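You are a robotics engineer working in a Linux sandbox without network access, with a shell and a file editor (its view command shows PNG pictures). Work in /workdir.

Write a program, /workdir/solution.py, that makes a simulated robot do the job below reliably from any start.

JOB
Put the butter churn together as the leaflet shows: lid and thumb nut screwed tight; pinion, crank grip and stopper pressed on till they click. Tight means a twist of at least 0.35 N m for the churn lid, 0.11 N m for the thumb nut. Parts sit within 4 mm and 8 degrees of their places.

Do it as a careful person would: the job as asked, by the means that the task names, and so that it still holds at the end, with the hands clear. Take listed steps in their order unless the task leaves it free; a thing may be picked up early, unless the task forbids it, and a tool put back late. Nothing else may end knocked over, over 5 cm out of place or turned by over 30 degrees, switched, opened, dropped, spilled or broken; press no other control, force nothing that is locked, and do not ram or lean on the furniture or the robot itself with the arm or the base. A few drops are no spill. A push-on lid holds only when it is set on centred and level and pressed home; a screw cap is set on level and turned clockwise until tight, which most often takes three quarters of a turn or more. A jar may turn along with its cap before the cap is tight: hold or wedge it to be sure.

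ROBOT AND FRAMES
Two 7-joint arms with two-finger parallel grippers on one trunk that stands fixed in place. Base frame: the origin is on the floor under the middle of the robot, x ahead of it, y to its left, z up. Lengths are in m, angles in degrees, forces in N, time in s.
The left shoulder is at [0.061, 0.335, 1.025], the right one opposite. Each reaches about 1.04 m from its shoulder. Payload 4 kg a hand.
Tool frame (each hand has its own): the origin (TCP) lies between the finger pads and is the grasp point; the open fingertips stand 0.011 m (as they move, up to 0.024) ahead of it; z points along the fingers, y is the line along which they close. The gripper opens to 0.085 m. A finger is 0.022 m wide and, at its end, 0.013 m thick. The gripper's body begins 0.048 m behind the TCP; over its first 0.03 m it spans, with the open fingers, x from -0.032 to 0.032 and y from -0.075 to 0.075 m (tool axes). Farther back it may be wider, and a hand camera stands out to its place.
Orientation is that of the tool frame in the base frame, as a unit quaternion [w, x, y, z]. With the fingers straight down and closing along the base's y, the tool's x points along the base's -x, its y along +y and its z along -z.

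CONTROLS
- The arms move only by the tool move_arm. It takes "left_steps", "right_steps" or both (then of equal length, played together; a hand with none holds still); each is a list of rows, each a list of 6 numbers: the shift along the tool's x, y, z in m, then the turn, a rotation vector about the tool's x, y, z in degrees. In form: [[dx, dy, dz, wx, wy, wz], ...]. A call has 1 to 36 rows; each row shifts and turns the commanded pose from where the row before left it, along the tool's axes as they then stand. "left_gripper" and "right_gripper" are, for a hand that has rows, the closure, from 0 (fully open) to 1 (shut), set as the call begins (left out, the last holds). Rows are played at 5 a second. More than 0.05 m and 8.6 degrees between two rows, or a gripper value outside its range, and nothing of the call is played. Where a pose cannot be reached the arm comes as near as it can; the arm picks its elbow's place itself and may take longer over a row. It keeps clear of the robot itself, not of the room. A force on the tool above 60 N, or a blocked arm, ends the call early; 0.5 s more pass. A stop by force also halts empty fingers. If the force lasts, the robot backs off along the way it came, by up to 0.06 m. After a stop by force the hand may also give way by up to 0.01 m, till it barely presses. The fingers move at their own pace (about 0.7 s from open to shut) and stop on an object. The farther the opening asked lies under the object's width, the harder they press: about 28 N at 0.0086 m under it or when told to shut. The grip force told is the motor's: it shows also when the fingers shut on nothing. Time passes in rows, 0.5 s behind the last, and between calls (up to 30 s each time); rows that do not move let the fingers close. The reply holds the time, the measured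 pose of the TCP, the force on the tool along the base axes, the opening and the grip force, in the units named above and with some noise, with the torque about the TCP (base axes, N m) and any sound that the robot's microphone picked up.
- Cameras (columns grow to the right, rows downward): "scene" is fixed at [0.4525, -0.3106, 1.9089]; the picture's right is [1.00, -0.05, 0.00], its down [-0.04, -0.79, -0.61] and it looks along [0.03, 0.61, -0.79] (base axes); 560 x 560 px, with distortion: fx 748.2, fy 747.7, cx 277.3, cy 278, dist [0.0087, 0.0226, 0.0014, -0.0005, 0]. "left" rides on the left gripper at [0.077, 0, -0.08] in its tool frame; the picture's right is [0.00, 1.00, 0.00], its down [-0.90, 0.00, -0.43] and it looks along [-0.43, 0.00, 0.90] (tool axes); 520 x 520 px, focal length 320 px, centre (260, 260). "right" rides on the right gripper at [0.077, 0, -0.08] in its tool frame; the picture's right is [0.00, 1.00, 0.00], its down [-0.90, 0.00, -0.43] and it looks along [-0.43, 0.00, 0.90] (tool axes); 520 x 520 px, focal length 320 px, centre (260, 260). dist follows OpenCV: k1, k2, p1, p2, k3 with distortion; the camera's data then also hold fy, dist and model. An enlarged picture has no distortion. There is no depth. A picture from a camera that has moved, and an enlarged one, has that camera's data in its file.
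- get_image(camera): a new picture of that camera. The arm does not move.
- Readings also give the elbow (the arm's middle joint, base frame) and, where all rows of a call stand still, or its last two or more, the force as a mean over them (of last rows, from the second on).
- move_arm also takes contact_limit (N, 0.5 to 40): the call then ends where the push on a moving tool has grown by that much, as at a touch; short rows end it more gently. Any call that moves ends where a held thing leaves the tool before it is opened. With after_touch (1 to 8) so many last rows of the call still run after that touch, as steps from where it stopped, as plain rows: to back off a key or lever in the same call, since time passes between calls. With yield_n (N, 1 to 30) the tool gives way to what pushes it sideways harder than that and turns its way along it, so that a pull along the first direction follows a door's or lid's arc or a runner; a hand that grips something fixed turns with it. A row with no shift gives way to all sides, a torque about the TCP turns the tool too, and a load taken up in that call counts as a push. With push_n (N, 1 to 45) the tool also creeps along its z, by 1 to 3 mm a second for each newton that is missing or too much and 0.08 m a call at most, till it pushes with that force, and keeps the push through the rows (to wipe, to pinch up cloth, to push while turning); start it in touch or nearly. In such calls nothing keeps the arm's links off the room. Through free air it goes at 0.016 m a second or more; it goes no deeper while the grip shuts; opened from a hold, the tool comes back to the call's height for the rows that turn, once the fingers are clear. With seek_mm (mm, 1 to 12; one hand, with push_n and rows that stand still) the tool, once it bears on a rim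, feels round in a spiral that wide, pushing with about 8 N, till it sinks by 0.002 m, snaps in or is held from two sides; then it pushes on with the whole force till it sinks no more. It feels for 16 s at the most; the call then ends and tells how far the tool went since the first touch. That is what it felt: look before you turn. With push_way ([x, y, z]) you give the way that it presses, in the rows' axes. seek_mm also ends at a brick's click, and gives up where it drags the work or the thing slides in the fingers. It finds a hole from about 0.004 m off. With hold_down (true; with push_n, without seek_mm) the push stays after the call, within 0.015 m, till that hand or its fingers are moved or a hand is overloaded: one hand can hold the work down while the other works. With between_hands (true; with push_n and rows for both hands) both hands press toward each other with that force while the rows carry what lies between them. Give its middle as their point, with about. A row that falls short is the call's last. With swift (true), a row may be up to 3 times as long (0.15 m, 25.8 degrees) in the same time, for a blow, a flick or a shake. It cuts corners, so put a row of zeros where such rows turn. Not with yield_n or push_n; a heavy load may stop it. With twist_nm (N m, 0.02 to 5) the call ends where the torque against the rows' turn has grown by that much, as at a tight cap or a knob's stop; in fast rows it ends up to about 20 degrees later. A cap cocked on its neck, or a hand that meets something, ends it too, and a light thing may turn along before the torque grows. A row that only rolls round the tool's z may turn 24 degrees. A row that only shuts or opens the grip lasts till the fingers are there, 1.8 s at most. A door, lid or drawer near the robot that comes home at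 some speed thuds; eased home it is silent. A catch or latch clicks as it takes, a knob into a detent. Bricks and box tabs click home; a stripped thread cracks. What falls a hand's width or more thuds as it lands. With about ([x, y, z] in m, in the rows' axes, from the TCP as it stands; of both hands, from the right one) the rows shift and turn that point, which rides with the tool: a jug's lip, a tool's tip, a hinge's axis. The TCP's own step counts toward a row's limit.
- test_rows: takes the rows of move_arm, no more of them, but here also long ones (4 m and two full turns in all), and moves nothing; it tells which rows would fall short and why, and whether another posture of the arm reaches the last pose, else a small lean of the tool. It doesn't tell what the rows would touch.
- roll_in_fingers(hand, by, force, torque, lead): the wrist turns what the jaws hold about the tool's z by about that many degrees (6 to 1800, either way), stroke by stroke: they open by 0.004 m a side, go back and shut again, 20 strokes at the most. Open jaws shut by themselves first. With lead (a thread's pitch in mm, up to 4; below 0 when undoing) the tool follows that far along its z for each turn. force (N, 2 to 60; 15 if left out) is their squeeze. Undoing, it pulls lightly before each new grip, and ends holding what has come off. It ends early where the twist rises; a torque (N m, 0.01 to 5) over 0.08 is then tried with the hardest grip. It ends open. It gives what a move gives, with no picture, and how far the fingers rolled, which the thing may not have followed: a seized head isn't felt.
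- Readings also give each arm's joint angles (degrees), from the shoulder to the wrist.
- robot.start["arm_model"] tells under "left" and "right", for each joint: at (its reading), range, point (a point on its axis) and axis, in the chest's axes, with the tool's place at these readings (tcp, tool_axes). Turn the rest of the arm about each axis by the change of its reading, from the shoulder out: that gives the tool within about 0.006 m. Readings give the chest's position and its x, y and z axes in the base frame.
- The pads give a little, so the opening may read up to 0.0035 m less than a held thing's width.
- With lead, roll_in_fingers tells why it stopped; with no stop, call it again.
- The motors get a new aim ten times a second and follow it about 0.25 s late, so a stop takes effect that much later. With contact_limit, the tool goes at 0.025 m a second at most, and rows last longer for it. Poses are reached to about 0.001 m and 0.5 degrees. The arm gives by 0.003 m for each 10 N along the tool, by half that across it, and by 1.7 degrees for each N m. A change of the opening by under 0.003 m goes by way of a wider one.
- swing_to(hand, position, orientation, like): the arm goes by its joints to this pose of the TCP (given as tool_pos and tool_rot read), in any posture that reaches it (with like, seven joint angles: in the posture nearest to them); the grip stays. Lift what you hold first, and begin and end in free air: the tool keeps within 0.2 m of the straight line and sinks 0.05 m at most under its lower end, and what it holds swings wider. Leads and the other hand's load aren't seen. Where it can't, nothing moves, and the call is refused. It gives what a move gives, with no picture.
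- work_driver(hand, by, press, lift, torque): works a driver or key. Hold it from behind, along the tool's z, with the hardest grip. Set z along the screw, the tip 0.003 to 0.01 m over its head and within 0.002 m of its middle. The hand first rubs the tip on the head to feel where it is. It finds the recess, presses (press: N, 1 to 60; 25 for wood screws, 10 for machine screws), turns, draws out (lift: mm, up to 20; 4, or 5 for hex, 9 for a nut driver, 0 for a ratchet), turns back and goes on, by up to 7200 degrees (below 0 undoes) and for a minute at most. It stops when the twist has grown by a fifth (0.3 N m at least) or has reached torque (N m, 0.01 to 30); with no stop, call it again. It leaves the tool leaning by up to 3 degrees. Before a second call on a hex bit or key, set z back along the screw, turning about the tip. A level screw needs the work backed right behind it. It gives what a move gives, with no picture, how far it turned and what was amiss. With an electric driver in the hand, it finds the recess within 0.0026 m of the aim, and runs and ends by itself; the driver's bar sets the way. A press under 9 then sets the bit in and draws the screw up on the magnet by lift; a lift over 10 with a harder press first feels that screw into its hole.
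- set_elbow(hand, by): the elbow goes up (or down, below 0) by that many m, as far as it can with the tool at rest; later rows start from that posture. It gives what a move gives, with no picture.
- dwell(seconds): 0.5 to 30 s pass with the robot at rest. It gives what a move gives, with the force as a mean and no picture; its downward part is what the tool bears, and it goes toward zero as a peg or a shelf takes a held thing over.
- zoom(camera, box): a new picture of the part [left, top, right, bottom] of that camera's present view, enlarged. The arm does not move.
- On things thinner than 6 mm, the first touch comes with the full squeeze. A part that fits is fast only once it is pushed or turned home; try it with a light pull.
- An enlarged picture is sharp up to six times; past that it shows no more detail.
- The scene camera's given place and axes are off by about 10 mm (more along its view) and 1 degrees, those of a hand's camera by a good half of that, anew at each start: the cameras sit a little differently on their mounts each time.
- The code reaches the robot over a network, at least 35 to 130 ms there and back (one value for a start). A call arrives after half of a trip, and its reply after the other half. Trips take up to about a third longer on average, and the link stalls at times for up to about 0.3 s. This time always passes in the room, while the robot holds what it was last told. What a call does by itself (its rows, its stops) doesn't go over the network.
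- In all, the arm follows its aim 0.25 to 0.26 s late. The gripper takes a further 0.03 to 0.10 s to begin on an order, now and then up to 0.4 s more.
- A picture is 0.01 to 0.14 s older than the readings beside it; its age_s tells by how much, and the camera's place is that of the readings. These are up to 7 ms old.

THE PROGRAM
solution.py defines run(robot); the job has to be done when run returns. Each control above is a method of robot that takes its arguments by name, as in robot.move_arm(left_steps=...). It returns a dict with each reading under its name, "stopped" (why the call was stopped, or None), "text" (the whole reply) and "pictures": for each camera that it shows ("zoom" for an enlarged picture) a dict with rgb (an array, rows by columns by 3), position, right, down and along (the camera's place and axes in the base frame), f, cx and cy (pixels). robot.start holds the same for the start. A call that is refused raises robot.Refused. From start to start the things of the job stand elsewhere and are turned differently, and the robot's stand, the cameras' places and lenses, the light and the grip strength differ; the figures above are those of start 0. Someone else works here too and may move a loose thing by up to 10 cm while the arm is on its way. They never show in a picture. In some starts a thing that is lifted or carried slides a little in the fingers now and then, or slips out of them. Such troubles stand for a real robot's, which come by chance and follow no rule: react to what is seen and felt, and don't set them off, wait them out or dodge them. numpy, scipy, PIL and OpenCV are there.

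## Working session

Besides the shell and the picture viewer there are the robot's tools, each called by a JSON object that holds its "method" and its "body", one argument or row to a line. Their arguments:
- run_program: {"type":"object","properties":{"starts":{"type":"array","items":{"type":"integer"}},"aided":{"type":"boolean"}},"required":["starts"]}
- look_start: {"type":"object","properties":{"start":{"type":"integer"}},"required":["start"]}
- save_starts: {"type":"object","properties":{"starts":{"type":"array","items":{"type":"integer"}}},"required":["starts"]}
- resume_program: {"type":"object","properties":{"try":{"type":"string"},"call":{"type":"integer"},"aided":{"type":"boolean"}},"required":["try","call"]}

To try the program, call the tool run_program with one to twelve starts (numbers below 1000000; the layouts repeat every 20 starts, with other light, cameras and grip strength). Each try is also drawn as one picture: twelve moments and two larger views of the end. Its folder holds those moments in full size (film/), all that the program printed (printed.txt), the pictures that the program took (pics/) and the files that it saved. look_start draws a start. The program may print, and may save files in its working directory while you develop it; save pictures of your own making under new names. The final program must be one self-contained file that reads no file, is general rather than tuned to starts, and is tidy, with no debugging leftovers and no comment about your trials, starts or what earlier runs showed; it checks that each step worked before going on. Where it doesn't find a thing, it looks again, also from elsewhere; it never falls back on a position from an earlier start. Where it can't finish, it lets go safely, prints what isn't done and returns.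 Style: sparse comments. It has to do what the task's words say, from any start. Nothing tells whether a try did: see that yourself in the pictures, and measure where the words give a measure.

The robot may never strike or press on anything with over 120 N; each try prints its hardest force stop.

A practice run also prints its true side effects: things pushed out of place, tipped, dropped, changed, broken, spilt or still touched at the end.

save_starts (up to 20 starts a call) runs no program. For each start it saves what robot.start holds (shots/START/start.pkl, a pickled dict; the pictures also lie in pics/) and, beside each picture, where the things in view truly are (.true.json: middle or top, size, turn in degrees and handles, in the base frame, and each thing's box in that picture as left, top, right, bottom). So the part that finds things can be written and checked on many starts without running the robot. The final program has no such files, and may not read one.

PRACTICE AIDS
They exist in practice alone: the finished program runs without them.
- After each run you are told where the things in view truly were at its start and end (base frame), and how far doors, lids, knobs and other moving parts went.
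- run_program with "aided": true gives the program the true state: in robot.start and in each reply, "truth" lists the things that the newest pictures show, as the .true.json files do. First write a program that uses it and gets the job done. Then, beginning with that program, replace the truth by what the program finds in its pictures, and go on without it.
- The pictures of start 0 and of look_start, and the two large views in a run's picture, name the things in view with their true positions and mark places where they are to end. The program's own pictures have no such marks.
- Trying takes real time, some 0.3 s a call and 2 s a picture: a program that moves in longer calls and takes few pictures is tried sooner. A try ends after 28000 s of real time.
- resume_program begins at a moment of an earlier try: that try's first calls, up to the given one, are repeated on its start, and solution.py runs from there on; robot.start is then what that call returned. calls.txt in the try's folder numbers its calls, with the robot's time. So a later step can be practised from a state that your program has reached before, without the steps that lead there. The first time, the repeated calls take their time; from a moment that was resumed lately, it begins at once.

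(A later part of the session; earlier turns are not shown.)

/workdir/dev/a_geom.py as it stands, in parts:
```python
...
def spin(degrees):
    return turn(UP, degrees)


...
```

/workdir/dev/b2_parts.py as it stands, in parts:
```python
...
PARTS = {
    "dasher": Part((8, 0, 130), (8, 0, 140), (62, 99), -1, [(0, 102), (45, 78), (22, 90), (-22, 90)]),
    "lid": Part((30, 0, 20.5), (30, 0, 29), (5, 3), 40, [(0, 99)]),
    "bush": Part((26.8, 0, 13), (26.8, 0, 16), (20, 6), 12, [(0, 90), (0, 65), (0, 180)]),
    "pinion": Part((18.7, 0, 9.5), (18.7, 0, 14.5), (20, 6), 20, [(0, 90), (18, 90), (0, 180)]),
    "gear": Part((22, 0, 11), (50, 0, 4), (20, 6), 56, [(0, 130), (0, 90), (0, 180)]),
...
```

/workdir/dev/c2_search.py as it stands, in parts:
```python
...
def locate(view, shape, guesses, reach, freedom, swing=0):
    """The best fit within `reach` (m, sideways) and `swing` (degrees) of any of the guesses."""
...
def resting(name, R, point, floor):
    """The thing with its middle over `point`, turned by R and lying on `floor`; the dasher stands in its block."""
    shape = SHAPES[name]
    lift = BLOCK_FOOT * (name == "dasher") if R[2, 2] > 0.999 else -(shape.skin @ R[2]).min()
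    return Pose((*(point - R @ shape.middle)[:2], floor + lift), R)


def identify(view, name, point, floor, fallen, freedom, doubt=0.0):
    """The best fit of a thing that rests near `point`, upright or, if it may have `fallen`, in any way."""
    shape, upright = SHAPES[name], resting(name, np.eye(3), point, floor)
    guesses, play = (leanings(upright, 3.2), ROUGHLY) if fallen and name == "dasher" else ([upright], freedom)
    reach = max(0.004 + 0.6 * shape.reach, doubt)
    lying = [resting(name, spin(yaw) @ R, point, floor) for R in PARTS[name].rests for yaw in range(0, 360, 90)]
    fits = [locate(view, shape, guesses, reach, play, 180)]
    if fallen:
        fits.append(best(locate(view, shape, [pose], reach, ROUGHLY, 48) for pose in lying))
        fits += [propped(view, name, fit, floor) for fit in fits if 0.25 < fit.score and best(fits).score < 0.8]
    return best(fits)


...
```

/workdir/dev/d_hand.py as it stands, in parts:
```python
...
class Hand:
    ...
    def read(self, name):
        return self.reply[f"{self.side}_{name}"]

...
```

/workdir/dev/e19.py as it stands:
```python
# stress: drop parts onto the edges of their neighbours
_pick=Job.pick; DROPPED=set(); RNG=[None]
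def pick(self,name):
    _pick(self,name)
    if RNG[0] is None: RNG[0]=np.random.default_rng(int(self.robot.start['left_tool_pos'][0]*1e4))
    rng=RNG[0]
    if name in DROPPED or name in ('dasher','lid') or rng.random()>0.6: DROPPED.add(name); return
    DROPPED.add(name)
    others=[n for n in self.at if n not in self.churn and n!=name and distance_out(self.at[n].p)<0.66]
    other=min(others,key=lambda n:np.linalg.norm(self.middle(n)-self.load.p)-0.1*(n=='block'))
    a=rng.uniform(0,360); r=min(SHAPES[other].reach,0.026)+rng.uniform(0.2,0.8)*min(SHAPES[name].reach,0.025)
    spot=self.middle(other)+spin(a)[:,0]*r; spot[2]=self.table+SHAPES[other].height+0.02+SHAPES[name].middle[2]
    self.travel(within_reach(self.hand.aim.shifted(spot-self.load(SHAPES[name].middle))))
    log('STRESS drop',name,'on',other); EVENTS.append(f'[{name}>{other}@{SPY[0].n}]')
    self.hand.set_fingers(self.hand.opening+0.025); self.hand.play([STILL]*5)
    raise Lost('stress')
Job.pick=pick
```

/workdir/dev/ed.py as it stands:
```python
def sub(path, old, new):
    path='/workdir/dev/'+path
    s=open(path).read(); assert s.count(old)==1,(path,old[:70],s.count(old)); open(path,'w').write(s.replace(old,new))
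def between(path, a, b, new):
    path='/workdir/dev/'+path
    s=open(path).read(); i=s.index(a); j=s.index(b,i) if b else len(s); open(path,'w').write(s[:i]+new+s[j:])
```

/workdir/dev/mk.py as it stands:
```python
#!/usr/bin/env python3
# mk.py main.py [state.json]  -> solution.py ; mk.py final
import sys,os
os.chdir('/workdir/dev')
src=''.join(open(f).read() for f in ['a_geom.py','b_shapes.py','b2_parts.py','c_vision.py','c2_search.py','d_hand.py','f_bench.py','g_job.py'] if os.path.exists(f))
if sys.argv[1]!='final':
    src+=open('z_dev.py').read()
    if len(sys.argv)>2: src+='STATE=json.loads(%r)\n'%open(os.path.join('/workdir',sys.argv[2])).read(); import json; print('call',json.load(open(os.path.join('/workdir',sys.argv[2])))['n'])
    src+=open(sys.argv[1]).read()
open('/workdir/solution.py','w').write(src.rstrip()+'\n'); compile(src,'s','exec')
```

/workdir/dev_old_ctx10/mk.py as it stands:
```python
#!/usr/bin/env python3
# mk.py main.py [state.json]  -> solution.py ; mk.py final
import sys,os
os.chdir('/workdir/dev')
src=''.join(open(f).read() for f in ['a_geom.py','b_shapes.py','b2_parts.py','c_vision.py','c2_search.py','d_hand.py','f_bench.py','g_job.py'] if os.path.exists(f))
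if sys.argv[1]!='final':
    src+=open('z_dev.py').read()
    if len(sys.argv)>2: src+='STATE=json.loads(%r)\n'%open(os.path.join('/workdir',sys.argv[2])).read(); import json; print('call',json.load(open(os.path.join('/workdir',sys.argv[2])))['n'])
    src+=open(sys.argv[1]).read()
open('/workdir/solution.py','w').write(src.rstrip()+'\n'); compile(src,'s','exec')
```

```bash
cd /workdir; python3 - <<'E'
exec(open('/workdir/dev/ed.py').read())
sub('c2_search.py','''    lying = [resting(name, spin(yaw) @ R, point, floor) for R in PARTS[name].rests for yaw in range(0, 360, 90)]
    fits = [locate(view, shape, guesses, reach, play, 180)]
    if fallen:
''','''    fits = [locate(view, shape, guesses, reach, play, 180)]
    if fallen:
        lying = [resting(name, spin(yaw) @ R, point, floor) for R in PARTS[name].rests for yaw in range(0, 360, 90)]
''')
E
python3 dev/mk.py e19.py; cat dev/f_bench.py
```

```text
# --------------------------------------------------------------- the bench

GOOD, SURE, POOR = 0.42, 0.52, 0.35
SPARE = 0.022
LOOKOUTS = [Pose(p, pointing(yaw)) for p, yaw in (((0.40, 0.58, 1.08), 0), ((0.60, 0.36, 1.07), -20),
                                                  ((0.62, 0.40, 1.06), -135), ((0.44, 0.60, 1.08), -135))]
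PARKED, CLEAR = Pose((0.28, -0.1, 1.15), pointing(0)), Pose((0.33, 0.42, 1.1), pointing(0))
CALIBRATION = [Pose(p, pointing(yaw, lean)) for p, yaw, lean in (
    ((0.42, 0.50, 1.00), -20, 15), ((0.42, 0.50, 0.98), -90, -22), ((0.42, 0.47, 1.00), -170, 0),
    ((0.52, 0.40, 0.98), -100, 0), ((0.38, 0.58, 1.06), -10, 0))]


def outline_of(points):
    return cv2.convexHull(np.float32(points)[:, :2].copy())


def depth_in(outline, point):
    return cv2.pointPolygonTest(outline, (float(point[0]), float(point[1])), True)


def above(point, height, yaw=-20):
    """Fingers down, with the camera a little on the robot's side of `point`."""
    R = pointing(bearing(point - SHOULDER) + yaw)
    return within_reach(Pose((*point[:2], height), R).shifted(-0.02 * R[:, 0]))


class Bench:
    """Knows where things are, and moves the hand and what it holds among them."""

    def __init__(self, robot):
        self.robot = robot
        self.hand = Hand(robot, "left")
        self.table = 0.74
        self.at, self.last_seen, self.views = {}, {}, {}
        self.churn, self.fallen, self.astray = ["jar"], set(), False
        self.first_places, self.mistaken, self.awkward, self.chosen = [], [], [], Pose()
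        self.held, self.in_hand, self.grip_score, self.seated = None, None, 0.0, False

    def middle(self, name):
        return self.at[name](SHAPES[name].middle)

    def top_of_churn(self):
        return max(self.at[name](SHAPES[name].skin)[:, 2].max() for name in self.churn)

    def put(self, name, pose):
        """Note where a thing is; the churn moves as one, and the block with the dasher that stands in it."""
        if name in ("jar", "lid") and name in self.churn and name in self.at:
            move = pose @ self.at[name].inv()
            self.at.update({other: move @ self.at[other] for other in self.churn})
        if name == "dasher" and pose.tilt < 6:
            self.at["block"] = Pose(pose.p).at_height(self.table)
        self.at[name] = pose

    def forget(self, name):
        self.last_seen[name] = self.middle(name)
        if name in self.churn:
            self.astray = True
        else:
            del self.at[name]
            self.fallen.add(name)

    # ---- moving about

    def obstacles(self, *but):
        return np.vstack([np.zeros((1, 3))] + [pose(SHAPES[name].skin) for name, pose in self.at.items()
                                               if name not in but and name != self.held])

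    def route(self, goal, opening):
        """Rise only as far as the things on the way ask: a load plumb, an empty hand along its axis."""
        here, points = self.hand.aim, self.obstacles()
        boxes = hand_boxes(max(opening or 0, self.hand.opening),
                           self.in_hand(SHAPES[self.held].skin) if self.held else None)
        floor = self.table + 0.012 + max([0.044] + [SHAPES[name].height for name in SHAPES if name not in self.at])
        floor = max(floor, self.top_of_churn() + 0.012) if self.astray else floor
        points = points[points[:, 2] > floor - 0.02]

        def lifted(tool, z):
            return within_reach(tool.at_height(z) if self.held else backed(tool, z - tool.p[2]))

        def free_height(tool, keep):
            z = tool.p[2] + max(floor - lowest(tool, boxes), 0 if keep else -1)
            while z < self.table + 0.45 and clearance(lifted(tool, z), boxes, points) < 0.02:
                z += 0.015
            return z

        def column(tool, z):
            return [lifted(tool, h) for h in np.arange(tool.p[2] + 0.05, z - 0.01, 0.05)]

        stops = [here, goal]
        if min(here.tilt, goal.tilt) < 155 and abs(swing_between(here, goal)) > 40:
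            stops = [here, plumb(here), plumb(goal), goal]
        tools = [here] + [tool for a, b in zip(stops, stops[1:]) for tool in glide(a, b)]
        steps = np.arange(len(tools))
        heights = np.array([free_height(tool, not self.held or k in (0, steps[-1])) for k, tool in enumerate(tools)])
        heights = (heights - 0.045 * np.abs(steps[:, None] - steps)).max(axis=1)
        path = [lifted(tool, z) for tool, z in zip(tools, heights)]
        return column(here, heights[0]) + path[:1], path[1:] + column(goal, heights[-1])[::-1] + [goal]

    def travel(self, goal, opening=None):
        """Go to `goal`; empty fingers take the `opening` on the way."""
        opening = None if self.held else opening
        self.hand.lift_elbow(0.06)
        rise, onward = self.route(goal, opening)
        if rise[-1].p[2] < self.hand.aim.p[2] + 0.002:
            rise = []
        if opening and rise:
            self.hand.go(*rise)
        self.hand.go(*([] if opening else rise), *onward, opening=opening)
        self.hand.lift_elbow(0.06)

    def sticks_out(self, tool):
        """Whether a leaning hand would put wrist or elbow near the other hand, or outside the known free space."""
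        area, elbow = outline_of(self.first_places + [SHOULDER, PARKED.p]), elbow_of(tool, -tool.axis)
        return (min(depth_in(area, elbow), depth_in(area, wrist_of(tool))) < min(depth_in(area, tool.p), 0) - 0.05
                or np.linalg.norm((elbow - PARKED.p)[:2]) < 0.2)

    def merit(self, tool, opening, points):
        """How good a place this is for the hand: room about it, the camera on the robot's side, little lean."""
        turned, boxes = wrist_turn(tool), hand_boxes(opening)
        if not workable(tool) or tool.tilt < 170 and self.sticks_out(tool):
            return -np.inf
        near = points[np.linalg.norm(points - tool.p, axis=1) < 0.35]
        room = min(0.012, *(clearance(pose, boxes, near[near[:, 2] > lowest(pose, boxes)])
                            for pose in [tool] + way_out(tool, self.table + 0.24 - tool.p[2]))) / MM
        failures = sum(int(np.linalg.norm(tool.R - other.R) < 0.5) + int(abs(tool.R[:, 1] @ other.R[:, 1]) > 0.95)
                       for other in self.awkward if np.linalg.norm(tool.p - other.p) < 0.02)
        return (room + 4 * min(room - 3, 0) + 10 * min(room, 0) - max(0, -70 - turned) / 25 - abs(turned + 40) / 200
                - (180 - tool.tilt) / 20 - 7 * failures)

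    def choose(self, options, *but):
        """The best of the (cost, tool, opening, ...) options for the hand, which may touch the things `but`."""
        top, chosen, points = -np.inf, None, self.obstacles(*but)
        for cost, *option in sorted(options, key=lambda option: option[0]):
            if 12 - cost < top:
                break
            value = self.merit(*option[:2], points) - cost
            if value > top:
                top, chosen = value, option
        if chosen is None:
            raise GiveUp("the arm cannot get there")
        self.chosen = chosen[0]
        return chosen

    # ---- looking

    def things(self, view, but):
        return [(SHAPES[name], view.tool @ self.in_hand if name == self.held else pose)
                for name, pose in self.at.items() if name not in but]

    def picture_of(self, name, pose=None, margin=0.035):
        pose = pose or self.at[name]
        view = self.hand.look(pose(SHAPES[name].middle), 2 * SHAPES[name].reach + margin)
        view.screen(view.screens + self.things(view, [name]))
        return view

    def sight(self, name):
        """Find a loose part afresh from close by."""
        view, shape, pose = self.picture_of(name), SHAPES[name], self.at[name]
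        fit = locate(view, shape, [pose], 0.006, (2, 2, 2, 2, 2, 6), 10)
        if pose(shape.skin)[:, 2].min() < self.table + 0.012:
            afresh = identify(view, name, self.middle(name), self.table, name in self.fallen, ON_TABLE)
            if pose.tilt < 30 or fit.score < max(afresh.score - 0.08, GOOD):
                fit = afresh
        if fit.score < GOOD:
            self.mistaken.append((name, self.middle(name)))
            self.forget(name)
            raise Trouble("it is not where it was")
        self.put(name, fit.pose)

    def scan(self, lookout, names):
        """Whatever may be one of `names` in the view from there, as (likeness, name, pose, view)."""
        with suppress(OutOfReach):
            self.travel(lookout, WIDEST)
        wide = self.hand.look()
        known = self.things(wide, names + self.churn * (names[0] in self.churn) + ["block"] * ("dasher" in names))
        for point, radius in blobs(wide, self.table, known):
            likely = [name for name in names if 0.4 < radius / (LOOKS[name][0] * MM) < 2]
            if not likely:
                continue
            view = self.hand.look(point, 0.1 + 3.5 * radius)
            view.screen(view.screens + known)
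            for name in [name for name in likely if shows_hue(view, name)]:
                fit = identify(view, name, point, self.table, name in self.fallen,
                               ON_TABLE if self.first_places else ROUGHLY, 0.9 * radius)
                middle = fit.pose(SHAPES[name].middle)
                doubts = sum(other == name and np.linalg.norm(middle - p) < 0.01 for other, p in self.mistaken)
                yield likeness(view, name, fit) - 0.05 * doubts, name, fit.pose, view

    def search(self, *names):
        """Look for things from one place after another, until each is surely recognised."""
        lookouts, seen, found = LOOKOUTS, [], {}
        if names[0] in self.last_seen:
            point = self.last_seen[names[0]]
            lookouts = [above(point, self.table + 0.31)] + sorted(LOOKOUTS, key=lambda t: np.linalg.norm(t.p - point))
        for lookout in lookouts:
            unsure = [name for name in names if found.get(name, 0) < SURE]
            if not unsure:
                break
            seen += (entry for entry in self.scan(lookout, unsure) if entry[0] > POOR)
            found = {}
            for name in set(names) - set(self.churn):
                self.at.pop(name, None)
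            for score, name, pose, view in sorted(seen, key=lambda entry: -entry[0]):
                middle = pose(SHAPES[name].middle)
                if name not in found and all(np.linalg.norm(middle - self.middle(other)) > 0.015 for other in found):
                    found[name], self.views[name] = score, view
                    self.put(name, pose)
        return [name for name in names if name not in found]

    def survey(self):
        missing = self.search("jar", *ORDER)
        missing = missing and self.search(*missing)
        if "jar" in missing:
            raise GiveUp("the jar is nowhere to be seen")
        self.calibrate()
        self.first_places = [self.middle(name) for name in self.at]

    def relocate(self, name, view, freedom):
        view.pose = view.told @ self.hand.mount
        guess = resting(name, spin(self.at[name].yaw), self.middle(name), self.table)
        return locate(view, SHAPES[name], [guess], 0.02, freedom, 8)

    def calibrate(self):
        """Find out how the camera sits on the hand, from views of the small parts from several sides."""
        pictures = []
        for tool in CALIBRATION:
            with suppress(OutOfReach):
                self.travel(tool)
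            shown = [name for name in ("bush", "gear", "pinion", "nut", "stopper", "crank")
                     if name in self.at and self.hand.shows(self.at[name].p)]
            pictures += [(name, self.picture_of(name)) for name in shown[:3]]
        for freedom in ((8, 8, 12, 0, 0, 6), (3, 3, 2, 0, 0, 6)):
            sights = [(name, self.relocate(name, view, freedom)) for name, view in pictures]
            sights = [(name, fit) for name, fit in sights if fit.score > GOOD]
            if len(sights) < 4:
                raise Trouble("too little is in view to measure the camera")
            self.hand.mount, self.table = solve_mount(sights, self.hand.mount)
        for name, view in self.views.items():
            self.put(name, self.relocate(name, view, ON_TABLE).pose)

    def check_grip(self):
        """Measure how the held part sits in the fingers; it may have slid, swung or rolled between them."""
        name, shape = self.held, SHAPES[self.held]
        if self.hand.opening < 0.002:
            raise Lost("the fingers are empty")
        view = self.picture_of(name, self.load)
        axes, guess, spun = view.tool.R, view.tool @ self.in_hand, 4 if shape.period else 0
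        fit = refine([view], shape, guess, (1.5, 1, 1, 0.7, 2, spun), axes)
        for swing, enough in ((30, self.grip_score - 0.08), (96, GOOD)):
            if fit.score < enough:
                poses = [guess.turned(turn(axes[:, 1], a), view.tool.p) for a in range(-swing, swing + 1, 6)]
                poses += [guess @ Pose(R=spin(a)) for a in range(6, 90, 6) if name == "dasher"]
                starts = [slide(view, shape, pose.shifted(axes[:, 2] * d), 0.012, axes)
                          for pose in poses for d in np.arange(-0.004, 0.02, 0.004)]
                starts.sort(key=lambda start: -start.score)
                fit = best([fit] + [refine([view], shape, start.pose, (4, 1, 4, 1, 5, spun), axes,
                                           (1.5, 1, 0.8, 0.4, 0.3)) for start in starts[:4]])
        self.grip_score = fit.score
        if fit.score > POOR:
            self.in_hand = view.tool.inv() @ fit.pose

    # ---- picking up and putting down

    @property
    def load(self):
        return self.hand.pose @ self.in_hand

    @property
    def skew(self):
        return angle_between(self.in_hand.axis, -UP)

    def tool_for(self, place):
        return place @ self.in_hand.inv()

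    def well_held(self):
        part = PARTS[self.held]
        off = self.in_hand.inv()(UP * tip_reach(part.width)) - part.tips
        centred = np.hypot(*off[:2]) < part.offset + 0.2 * MM * self.skew and -0.0045 < off[2] < 0.007
        return self.skew < part.skew and (self.held == "dasher" or centred and self.grip_score > POOR)

    def upright_grasps(self, name):
        part, pose = PARTS[name], self.at[name]
        for yaw in (0, 180) if SHAPES[name].period == 360 else range(0, 360, 10):
            for lean in range(-32, 33, 8):
                R = pose.R @ pointing(yaw - pose.yaw * (SHAPES[name].period != 360), lean)
                tips = pose(part.tips + UP * 0.009 * abs(np.sin(np.radians(lean))))
                cost = abs(lean - 0.5) / 2 + 10 * (abs(lean) > part.skew)
                yield cost, Pose(tips - R[:, 2] * tip_reach(part.width), R), part.width + SPARE

    def pinches(self, name, point, width, toward):
        """Ways to close on a point of a fallen part, with the hand leaning `toward` that bearing or away from it."""
        boxes, skin = hand_boxes(width), self.at[name](SHAPES[name].skin)
        for yaw in (0, 180):
            for lean in range(-48, 72, 4):
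                R = turn(spin(toward)[:, 1], lean) @ pointing(toward + yaw)
                tool = Pose(self.at[name](point) + R[:, 2] * (0.008 - tip_reach(width)), R)
                tool = tool.raised(max(self.table + 0.0015 - lowest(tool, boxes[:2]), 0))
                if lowest(tool, boxes[2:]) > self.table + 0.003 and clearance(tool, boxes[4:], skin) > -MM:
                    yield lean, tool, width + SPARE

    def fallen_grasps(self, name):
        """The hand leans far toward the part's top, so as to lean the other way in standing it up.

        A part that lies against something may have to be taken by its ends and moved first."""
        part, shape, pose = PARTS[name], SHAPES[name], self.at[name]
        for top in range(0, 360, 15) if pose.tilt > 170 else [bearing(pose.axis)]:
            for lean, *grasp in self.pinches(name, part.waist, part.waist_width, top):
                yield (72 - lean) / 2, *grasp
        if pose.tilt < 120 and shape.reach < 0.03:
            for lean, *grasp in self.pinches(name, shape.middle, shape.height, bearing(pose.axis) + 90):
                yield 55 + abs(lean) / 4, *grasp

    def take_hold(self, name):
        hand = self.hand
        for _ in range(3):
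            upright = self.at[name].tilt < 30
            grasps = self.upright_grasps if upright else self.fallen_grasps
            grasp, opening = self.choose(grasps(name), name)
            self.travel(backed(grasp, 0.06 * -grasp.axis[2]), opening)
            self.sight(name)
            nearest = min((tool for _, tool, wide in grasps(name) if wide == opening),
                          key=lambda tool: np.linalg.norm(tool.R - grasp.R), default=Pose())
            if ((self.at[name].tilt < 30) == upright and np.linalg.norm(nearest.p - grasp.p) < 0.012
                    and np.linalg.norm(nearest.R - grasp.R) < 0.3):
                break
        else:
            raise Trouble("it does not stay in place")
        hand.go(backed(nearest, 0.04 * -grasp.axis[2]), contact_limit=6)
        if hand.go(nearest, speed=0.005, contact_limit=6):
            raise Trouble("the fingers met something")
        self.close_on(name, opening - SPARE)

    def close_on(self, name, width):
        self.hand.set_fingers(0)
        if abs(self.hand.opening - width) > 0.004:
            self.hand.set_fingers(max(width, self.hand.opening) + 0.02)
            raise Trouble("the fingers missed it")
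        self.held, self.in_hand, self.grip_score = name, self.hand.pose.inv() @ self.at[name], SURE + 0.1

    def pick(self, name):
        self.take_hold(name)
        self.hand.go(self.hand.aim.raised(0.03), speed=0.015)
        self.check_grip()

    def release(self, spare=0.012):
        if self.hand.read("ft_force")[2] > 3:
            self.hand.press(1)
        self.at[self.held] = self.load
        self.held, self.seated = None, False
        self.hand.set_fingers(self.hand.opening + spare)

    def lose(self):
        if self.held:
            self.at[self.held] = self.load
            self.forget(self.held)
            self.held, self.seated = None, False

    def lower(self, *places, force=6):
        """Carry the held part through `places` until it is stopped."""
        return self.hand.go(*(self.tool_for(place) for place in places), speed=0.005, contact_limit=force)

    def free_spots(self):
        """Clear spots between the places where things stood at first, the best first."""
        area, points, here = outline_of(self.first_places), self.obstacles(), self.load.p
        radius = np.hypot(*(SHAPES[self.held].skin - SHAPES[self.held].middle)[:, :2].T).max()
        radius = SHAPES[self.held].reach if self.held == "dasher" else radius
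        tall = np.minimum(0.4 * (points[:, 2] - self.table), 0.05)

        def worth(spot):
            room = (np.linalg.norm(points[:, :2] - spot[:2], axis=1) - tall).min() - radius
            return (3 * min(room, 0.015) + min(room, 0.06) + 0.6 * min(depth_in(area, spot), 0.05)
                    - 2 * max(abs(distance_out(spot) - 0.5) - 0.12, 0)
                    - 0.04 * np.linalg.norm((spot - here)[:2]))

        low, high = np.min(self.first_places, axis=0), np.max(self.first_places, axis=0)
        grid = [np.array([x, y, 0]) for x in np.arange(low[0], high[0], 0.02) for y in np.arange(low[1], high[1], 0.02)]
        spots = []
        for spot in sorted([s for s in grid + self.first_places if depth_in(area, s) > -MM], key=worth, reverse=True):
            if all(np.linalg.norm((spot - other)[:2]) > 0.06 for other in spots):
                spots.append(spot)
        return [(100 * (worth(spots[0]) - worth(spot)), spot) for spot in spots[:8]]

    def hindrance(self, spot, top, points):
        """How hard it would be to lean toward the held part's top, once it lies there."""
        part = PARTS[self.held]
        waist = np.append(spot[:2], self.table + 0.025) + spin(top)[:, 0] * (part.waist - SHAPES[self.held].middle)[2]
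        regrasps = [(lean, Pose(waist, turn(spin(top)[:, 1], lean) @ pointing(top))) for lean in (50, 38, 24)]
        return min(70, *(58 - lean - self.merit(tool, part.waist_width + SPARE, points) for lean, tool in regrasps))

    def places_on_table(self):
        """Upright if the hand can lean that far, else lying so that it can lean far in the next grasp."""
        name, part, shape = self.held, PARTS[self.held], SHAPES[self.held]
        boxes, opening, points = hand_boxes(self.hand.opening), self.hand.opening + 0.02, self.obstacles()
        hinge = hinge_between(-self.in_hand.R[2], UP)
        tilts = [(tilt, tilt / 2) for tilt in range(0, part.rights + 1, 4)]
        if self.skew > 40:
            tilts += [(part.lying + more, 40 + more / 2) for more in (0, 6, 12, 18)] + [(180, 110)]
        if name == "dasher" and self.skew < part.skew:
            places = [self.at["block"] @ Pose(UP * BLOCK_FOOT, spin(yaw)) for yaw in range(0, 360, 15)]
            yield from ((0, self.tool_for(place), opening, place) for place in places)
        for spot_cost, spot in self.free_spots():
            for top in range(0, 360, 15):
                hindrance = self.hindrance(spot, top, points) if self.skew > 40 else 0
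                for tilt, cost in tilts:
                    R = spin(top + 90 - bearing(hinge)) @ turn(hinge, tilt)
                    place = Pose((*(spot - R @ shape.middle)[:2], self.table - (shape.skin @ R[2]).min()), R)
                    drop = max(self.table + 0.002 - lowest(self.tool_for(place), boxes), 0)
                    if drop < 0.016:
                        cost += spot_cost + 1.5 * drop / MM + hindrance * (part.rights < tilt < 180)
                        yield cost, self.tool_for(place.raised(drop)), opening, place.raised(drop)

    def let_down(self):
        """Lower the held part over a clear spot, however it hangs, and let go where it touches."""
        name, spot = self.held, self.free_spots()[0][1]
        self.travel(above(spot, self.table + 0.03 + 2 * SHAPES[name].reach))
        self.hand.go(self.hand.aim.at_height(self.table + 0.027), speed=0.005, contact_limit=3)
        self.release(0.03)
        self.forget(name)

    def put_down(self):
        name = self.held
        try:
            tool, _, place = self.choose(self.places_on_table())
        except GiveUp:
            return self.let_down()
        self.travel(tool.raised(0.04))
        self.lower(place.raised(-0.002), force=3)
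        self.release(0.02)
        if place.tilt > 2 or self.grip_score < GOOD:
            self.fallen.add(name)
        upright = place.tilt < max(PARTS[name].rights, 0) + 1
        if not upright:
            self.awkward.append(tool)
        R = turn(hinge_between(place.axis, UP), place.tilt) @ place.R if upright else place.R
        self.at[name] = resting(name, R, place(SHAPES[name].middle), self.table)
```

```bash
cd /workdir; cat dev/g_job.py
```

```text
# ----------------------------------------------------------------- the job

class Job(Bench):
    surveyed, squared, presses = False, False, 0

    def seat(self, name):
        host, place, _ = SEATS[name]
        return self.at[host] @ Pose(np.multiply(place, MM))

    def yaws_for(self, name):
        """The lid and the crank are to end pointing away from the handle, the gear's teeth between the pinion's."""
        if name == "gear":
            phase = wrap(self.at["lid"].yaw - self.at["pinion"].yaw, 36) / 36
            return (np.arange(26) + phase - 0.5) * 360 / 26
        return {"lid": [-9], "crank": [0]}.get(name, range(0, 360, 10))

    def places(self, name):
        return [(yaw, self.seat(name) @ Pose(R=spin(yaw))) for yaw in self.yaws_for(name)]

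    def reaches(self, places, in_hand):
        return any(workable(place @ in_hand.inv()) for _, place in places)

    def upright_grasps(self, name):
        """For a far seat the hand has to lean."""
        places = self.places(name)
        for cost, tool, opening in super().upright_grasps(name):
            yield cost + 15 * (not self.reaches(places, tool.inv() @ self.at[name])), tool, opening

    @property
    def clicked(self):
        return self.hand.heard.rfind("snap") > self.hand.heard.rfind("pop")

    def on_seat(self, name):
        off = self.seat(name).inv() @ self.at[name]
        low, high = -0.009 if name in SCREWED else -0.004, 0.006 if name in PRESSED else 0.003
        turned = name == "crank" and abs(off.yaw) > 20
        return np.hypot(*off.p[:2]) < 0.006 and low < off.p[2] < high and off.tilt < 9 and not turned

    # ---- looking at the churn

    def find_jar(self):
        """What the hand holds may hide the handle, so the jar is taken to have kept its heading."""
        heading = self.at["jar"].R
        self.search("jar")
        self.put("jar", Pose(self.at["jar"].p, heading))

    def find_lid(self):
        """Look down on the churn from one side after another, however it may have been moved or turned."""
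        shape, top = lid_with(self.churn), POOR
        for yaw in (-20, -90, -160):
            self.travel(above(self.at["lid"].p, self.table + 0.32, yaw), WIDEST)
            view = self.hand.look()
            view.screen(view.screens + self.things(view, set(self.at) - {self.held}))
            fit = locate(view, shape, [self.at["lid"]], 0.11, ON_TABLE, 180)
            if fit.score > top:
                top = fit.score
                self.put("lid", fit.pose)
            if top > SURE:
                break

    def sight_churn(self, name, swing):
        view, shape, pose = self.picture_of(name), SHAPES[name], self.at[name]
        fit = best([refine([view], shape, pose, ON_TABLE), locate(view, shape, [pose], 0.012, ON_TABLE, swing)])
        if fit.score < (0.3 if np.linalg.norm(fit.pose.p - pose.p) < 0.003 else GOOD):
            self.forget(name)
            self.find_lid() if name == "lid" else self.find_jar()
            raise Trouble("the churn is not where it was")
        self.put(name, fit.pose)
        self.astray = False

    def shaft_tip(self):
        """The dasher leans a little in its bearing; under the lid only the end of its shaft shows."""
        shape = SHAFT_END if "lid" in self.churn else SHAPES["dasher"]
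        guess = Pose(self.seat("dasher").p, spin(self.at["dasher"].yaw))
        view = self.hand.look(guess(shape.middle), 2 * shape.reach + 0.04)
        view.screen(view.screens + self.things(view, ["dasher"]))
        if shape is SHAFT_END:
            fit = locate(view, shape, [Pose(guess.p, spin(bearing(guess.p - view.pose.p)))], 0.007, ON_TABLE[:5] + (0,))
        else:
            fit = best(refine([view], shape, pose, (0.3, 0.3, 0.3, 0.7, 0.7, 8), hinge=(0, 0, 0.012))
                       for pose in leanings(guess, 1.2, 2.6))
        return fit.pose(UP * shape.height)

    def look_over(self, name):
        """Go above a seat and sight the churn, which work on it may have dragged."""
        self.travel(above(self.seat(name).p, self.table + 0.3), WIDEST)
        if "lid" in self.churn:
            self.sight_churn("lid", 20)

    def sight_on_seat(self, name, swing):
        """The best fit of a part on its seat, fast or still loose; the dasher may lean, the crank droops."""
        seat = self.seat(name)
        if name in self.at:
            seat = seat @ Pose(R=spin(self.at[name].yaw - seat.yaw))
        view = self.picture_of(name, seat, 0.14 if name == "crank" and swing > 30 else 0.035)
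        if name == "crank":
            droop = turn((0, 1, 0), 1.5 if "nut" in self.churn else 5)
            guesses, swing = [seat @ Pose(R=spin(a) @ droop) for a in np.arange(-swing, swing + 1, 2)], 0
        elif name == "dasher":
            guesses = leanings(seat, 2.8)
        else:
            heights = (-NUT_TRAVEL, -NUT_TRAVEL / 2) if name == "nut" else (0.003,) if name in PRESSED else ()
            guesses = [seat.raised(height) for height in (0, *heights)]
        return locate(view, SHAPES[name], guesses, 0.006, (1, 1, 0.7, 0.5, 0.5, 5), swing)

    def sight_crank(self):
        fit = self.sight_on_seat("crank", 10)
        if fit.score < GOOD:
            self.look_over("crank")
            self.at["crank"] = self.sight_on_seat("crank", 180).pose
            raise Trouble("the crank is not where it was")
        self.at["crank"] = fit.pose

    def see_seated(self, name, swing):
        fit = self.sight_on_seat(name, swing)
        self.at[name] = fit.pose
        if name not in PRESSED and not (fit.score > GOOD and self.on_seat(name)):
            self.forget(name)
            raise Trouble("it did not stay on its seat")

    def find(self, name):
        """A part that fell near the churn may have landed on its seat."""
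        seat, fit = self.seat(name), Fit(None, 0.0)
        if np.linalg.norm((self.last_seen.get(name, SHOULDER) - seat.p)[:2]) < 0.05:
            self.look_over(name)
            fit = self.sight_on_seat(name, 180)
        if fit.score > 0.75 or self.search(name):
            if fit.score < GOOD:
                self.last_seen[name] = seat.p
                raise Trouble("it is nowhere to be seen")
            self.at[name] = fit.pose

    # ---- fitting

    def hover(self, place, target):
        """Bring the held part near `place`, but so that it does not hide `target` from the camera."""
        tool = self.tool_for(place.at_height(self.top_of_churn() + 0.025))
        camera = tool @ CAMERA
        ray = camera.R @ [0, -0.47 if self.held == "lid" else -0.33, 1]
        self.travel(within_reach(tool.shifted(target - camera.p - ray * (target - camera.p)[2] / ray[2])))

    def insist_on_grip(self):
        self.check_grip()
        if not self.well_held():
            raise Trouble("it has slid in the fingers")

    def set_on(self, name):
        """Slide the held part onto its seat."""
        *_, yaw, place = self.choose((0, self.tool_for(place), self.hand.opening + 0.012, yaw, place)
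                                     for yaw, place in self.places(name))
        host = "lid" if "lid" in self.churn else "jar"
        self.hover(place, self.middle(host))
        self.sight_churn(host, 0 if name == "lid" else 10)
        if name == "grip":
            self.hover(place, self.seat(name).p)
            self.sight_crank()
        seat = self.seat(name) @ Pose(R=spin(yaw))
        over = seat.shifted(seat.axis * SEATS[name][2] * MM)
        if name == "lid":
            over.p[:2] = self.shaft_tip()[:2]
        self.insist_on_grip()
        self.travel(self.tool_for(over.raised(0.115 if name == "dasher" else 0.035)))
        self.insist_on_grip()
        if name == "bush":
            over.p[:2] = self.shaft_tip()[:2]
        if self.lower(over.raised(0.02 if name == "lid" else 0.008)) or not self.slide_on(seat, over):
            self.hand.go(self.tool_for(self.load.at_height(over.p[2] + 0.025)), speed=0.008)
            raise Trouble("it does not go on")
        self.seated = True

    def slide_on(self, seat, over):
        """Lower the held part from `over`; whether it came to bear on its seat."""
        hand, sought = self.hand, self.held == "bush"
        slack = {"dasher": 0.007, "lid": 0.004}.get(self.held, 0.002)
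        for _ in range(6):
            entry = [over.raised(h) for h in (0.003, -0.007) if self.load.p[2] > over.p[2] + h + 0.002 > seat.p[2]]
            self.lower(*entry, seat.raised(-0.002))
            before = self.load.p[2]
            if not self.clicked:
                hand.press(7)
            height = self.load.p[2]
            if self.clicked or height < seat.p[2] + slack:
                return height > seat.p[2] - max(slack, 0.004)
            if height > before - 0.001:
                if height < over.p[2] - 0.004 or sought:
                    return self.held in PRESSED and height < over.p[2] - 0.004
                hand.press(8, seek_mm=3)
                sought = True
        return False

    def press_home(self):
        for force in (7, 12, 18):
            if not self.clicked:
                self.hand.press(force)
        self.presses += 1
        self.release()

    def regrip_lid(self):
        hand = self.hand
        grasp = hand.pose.turned(spin(180), self.load.p)
        self.release(0.016)
        hand.go(hand.pose.raised(0.085))
        hand.go(*glide(hand.aim, grasp.raised(0.085)))
        hand.lift_elbow()
        hand.go(grasp.raised(0.05), speed=0.015)
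        hand.go(grasp, speed=0.005, contact_limit=6)
        self.close_on("lid", PARTS["lid"].width)
        self.seated = True

    def strain(self, force, angle, pivot):
        """Turn a little further and tell the twist.

        Pressing down keeps the jar from turning along; giving way sideways keeps it flat on its foot."""
        hand = self.hand
        rows = hand.clockwise(angle, pivot, 1.5)
        rows[0][:3] += hand.aim.R.T @ np.multiply(hand.read("ft_force"), (0.3 * MM, 0.3 * MM, 0))
        hand.press(force, rows + [STILL] * 3)
        return hand.read("wrist_torque")[2]

    def screw_lid(self):
        hand, snug, strained = self.hand, False, 0
        for _ in range(40):
            room = wrist_turn(hand.aim) + 275
            if room < 5:
                self.regrip_lid()
            elif not snug:
                snug = hand.press(18, hand.clockwise(room, self.load.p, 6), twist_nm=0.15)
            else:
                strained += 1
                twist = self.strain(25 if strained < 9 else 35, 4.5, self.load.p)
                if twist > LID_TWIST:
                    break
                snug = twist > 0.1
        else:
            raise GiveUp("the lid does not get tight")
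        if self.seat("lid").p[2] - self.load.p[2] < 0.001:
            raise GiveUp("the lid binds on its thread")
        self.release(0.016)
        self.put("jar", Pose(self.at["lid"].p, self.at["jar"].R).at_height(self.table))
        self.at["lid"] = self.at["jar"].raised(LID_TIGHT)
        self.churn.append("lid")
        self.travel(Pose(self.at["lid"].p + UP * 0.15, pointing(self.at["jar"].yaw)))
        hand.lift_elbow()
        self.sight_churn("lid", 180)

    def tighten_nut(self):
        """Whether it gets tight; one reading of the twist is too noisy to go by."""
        hand, twists = self.hand, []
        back = max(-150 - wrist_turn(hand.aim), 0)
        hand.go(*glide(hand.aim, hand.aim.turned(spin(back), hand.aim.p)))
        hand.set_fingers(0)
        while len(twists) < 30 and sum(twists[-3:]) / 3 < NUT_TWIST:
            twists.append(self.strain(12, 1.5, hand.aim.p))
        return sum(twists[-3:]) / 3 >= NUT_TWIST

    def screw_nut(self):
        hand, seat = self.hand, self.seat("nut")
        tight = any(hand.roll(1800, 0.07, NUT_PITCH) for _ in range(4)) and self.tighten_nut()
        self.release()
        self.put("lid", self.at["lid"].shifted((self.at["nut"].p - seat.p) * [1, 1, 0]))
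        self.find_lid()
        self.look_over("nut")
        self.see_seated("nut", 180)
        if not tight:
            raise Trouble("it does not get tight")
        if seat.p[2] - self.at["nut"].p[2] < NUT_TRAVEL / 2:
            raise GiveUp("the nut binds on its thread")
        self.churn.append("nut")

    def square_crank(self):
        """The nut drags the crank round; fingers that close about its pin bring it back."""
        for _ in range(12):
            self.look_over("crank")
            self.at["crank"], seat = self.sight_on_seat("crank", 180).pose, self.seat("crank")
            off = wrap(self.at["crank"].yaw - seat.yaw)
            if abs(off) < 3:
                break
            goal = seat @ Pose(R=spin(off - np.clip(off, -22, 22)))
            tips = goal(np.add(SEATS["grip"][1], (0, 0, 5)) * MM)
            axes = [(abs(lean), pointing(goal.yaw + yaw, lean)) for yaw in (0, 180) for lean in range(-32, 33, 8)]
            tool, wide = self.choose((cost, Pose(tips - R[:, 2] * tip_reach(0.01), R), 0.07) for cost, R in axes)
            self.travel(backed(tool, 0.05), wide)
            if not self.hand.go(tool, speed=0.005, contact_limit=6):
                for opening in (0.04, 0.02, 0.01, 0.06):
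                    self.hand.set_fingers(opening)
        else:
            print("The crank does not point the way that the leaflet shows.")
        self.squared = True

    def fasten(self, name):
        """Make the part on its seat fast, let go of it and see that it stays there."""
        if not self.held and (name in SCREWED or name in PRESSED and not self.clicked):
            self.take_hold(name)
            self.seated = True
        if name in SCREWED:
            return self.screw_lid() if name == "lid" else self.screw_nut()
        if self.held:
            self.press_home() if name in PRESSED else self.release(0.022 if name == "dasher" else 0.012)
            self.hand.go(*way_out(self.hand.pose, 0.06), speed=0.02)
            self.see_seated(name, 20)
        if name in PRESSED and not self.clicked:
            if self.presses < 4 or np.linalg.norm(self.at[name].p - self.seat(name).p) > 0.004:
                raise Trouble("it does not click")
            print(f"No click was heard from the {name}, but it is pressed down to its seat.")
        self.churn.append(name)

    def take_off(self, name):
        """Lift a part that seems to sit badly on the churn; if it does not come away, it is fast on its seat."""
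        self.take_hold(name)
        grasp = self.hand.aim
        self.seated = bool(self.hand.go(grasp.raised(0.03), speed=0.003, contact_limit=3))
        self.hand.go(grasp, speed=0.003) if self.seated else self.check_grip()

    def advance(self, name):
        """Do what comes next for this part."""
        if name not in self.at:
            self.find(name)
        elif self.seated or not self.held and self.on_seat(name):
            self.fasten(name)
        elif not self.held:
            self.take_off(name) if self.at[name].p[2] > self.table + 0.1 else self.pick(name)
        elif self.well_held() and self.reaches(self.places(name), self.in_hand):
            self.set_on(name)
        else:
            self.put_down()

    def look_round(self):
        self.survey()
        self.travel(above(self.at["jar"].p, self.table + 0.28))
        self.sight_churn("jar", 180)
        self.surveyed = True

    def persist(self, step, done):
        troubles = []
        for _ in range(50):
            if done() or len(troubles) > 13:
                break
            try:
                if not self.held:
                    self.hand.untwist(LOOKOUTS[0])
                step()
            except (Trouble, self.robot.Refused) as trouble:
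                troubles.append(str(trouble))
                self.awkward.append(self.chosen)
                if isinstance(trouble, Lost):
                    self.lose()
        if not done():
            raise GiveUp(troubles[-1] if troubles else "it cannot be grasped squarely")

    def assemble(self):
        with suppress(Trouble):
            Hand(self.robot, "right").go(PARKED)
        self.persist(self.look_round, lambda: self.surveyed)
        for name in ORDER:
            self.hand.heard, self.presses = "", 0
            self.persist(lambda: self.advance(name), lambda: name in self.churn)
            if name == "nut":
                self.persist(self.square_crank, lambda: self.squared)

    def withdraw(self):
        """Put down what is held and take the hand clear."""
        for _ in range(4):
            try:
                if self.held:
                    self.release(0.016) if self.seated else self.put_down()
                return self.travel(CLEAR)
            except Lost:
                self.lose()
            except Exception as trouble:
                print("Withdrawing:", trouble)


def run(robot):
    job = Job(robot)
    try:
        job.assemble()
    except Exception as reason:
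        print(f"Stopped: {reason}. Not fitted:", ", ".join(name for name in ORDER if name not in job.churn))
    else:
        print("The churn is put together.")
    job.withdraw()
```

{"method": "run_program", "body": {
  "starts": [1065],
  "aided": true
}}

```text
start 1065: the program ran to its end; ended at 1002 s after 494 calls; force stops 0; side effects: none; picture: runs/062_start1065/film.png
truly, at the start (base frame, m): churn jar middle [0.577, 0.522, 0.802], turned -26.0 degrees; churn dasher middle [0.409, 0.611, 0.829], turned 72.0 degrees; shaft bush middle [0.459, 0.426, 0.75], turned 28.0 degrees; drive gear middle [0.305, 0.648, 0.752], turned 33.0 degrees; churn crank middle [0.539, 0.301, 0.756], turned -50.0 degrees; churn lid middle [0.683, 0.368, 0.782], turned -27.0 degrees; pinion gear middle [0.349, 0.521, 0.75], turned 49.0 degrees; thumb nut middle [0.61, 0.241, 0.751], turned 29.0 degrees; crank grip middle [0.82, 0.335, 0.762], turned 49.0 degrees; stopper middle [0.328, 0.719, 0.754], turned 75.0 degrees; dasher block middle [0.409, 0.611, 0.754], turned 72.0 degrees; churn leaflet middle [0.697, 0.76, 0.873], turned -47.0 degrees
truly, at the end (base frame, m): churn jar middle [0.578, 0.52, 0.802], turned -30.0 degrees; churn dasher middle [0.601, 0.507, 0.828], turned 50.0 degrees; shaft bush middle [0.601, 0.507, 0.883], turned 46.0 degrees; drive gear middle [0.631, 0.487, 0.906], turned 46.0 degrees; churn crank middle [0.656, 0.471, 0.934], turned -33.0 degrees; churn lid middle [0.601, 0.507, 0.896], turned -32.0 degrees; pinion gear middle [0.601, 0.507, 0.904], turned 109.0 degrees; thumb nut middle [0.631, 0.487, 0.942], turned -6.0 degrees; crank grip middle [0.682, 0.454, 0.951], turned 97.0 degrees; stopper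 middle [0.572, 0.525, 0.885], turned 104.0 degrees; dasher block middle [0.408, 0.611, 0.754], turned 72.0 degrees
The churn is put together.
[bush>block@114]; bush@116:L stress; bush@152:T it does not go on; bush@163:T it does not go on; bush@167:T it has slid in the fingers; [pinion>block@200]; pinion@202:L stress; [gear>block@264]; gear@266:L stress; [nut>block@319]; nut@321:L stress; grip@404:T it is not where it was; [stopper>block@438]; stopper@440:L stress
```

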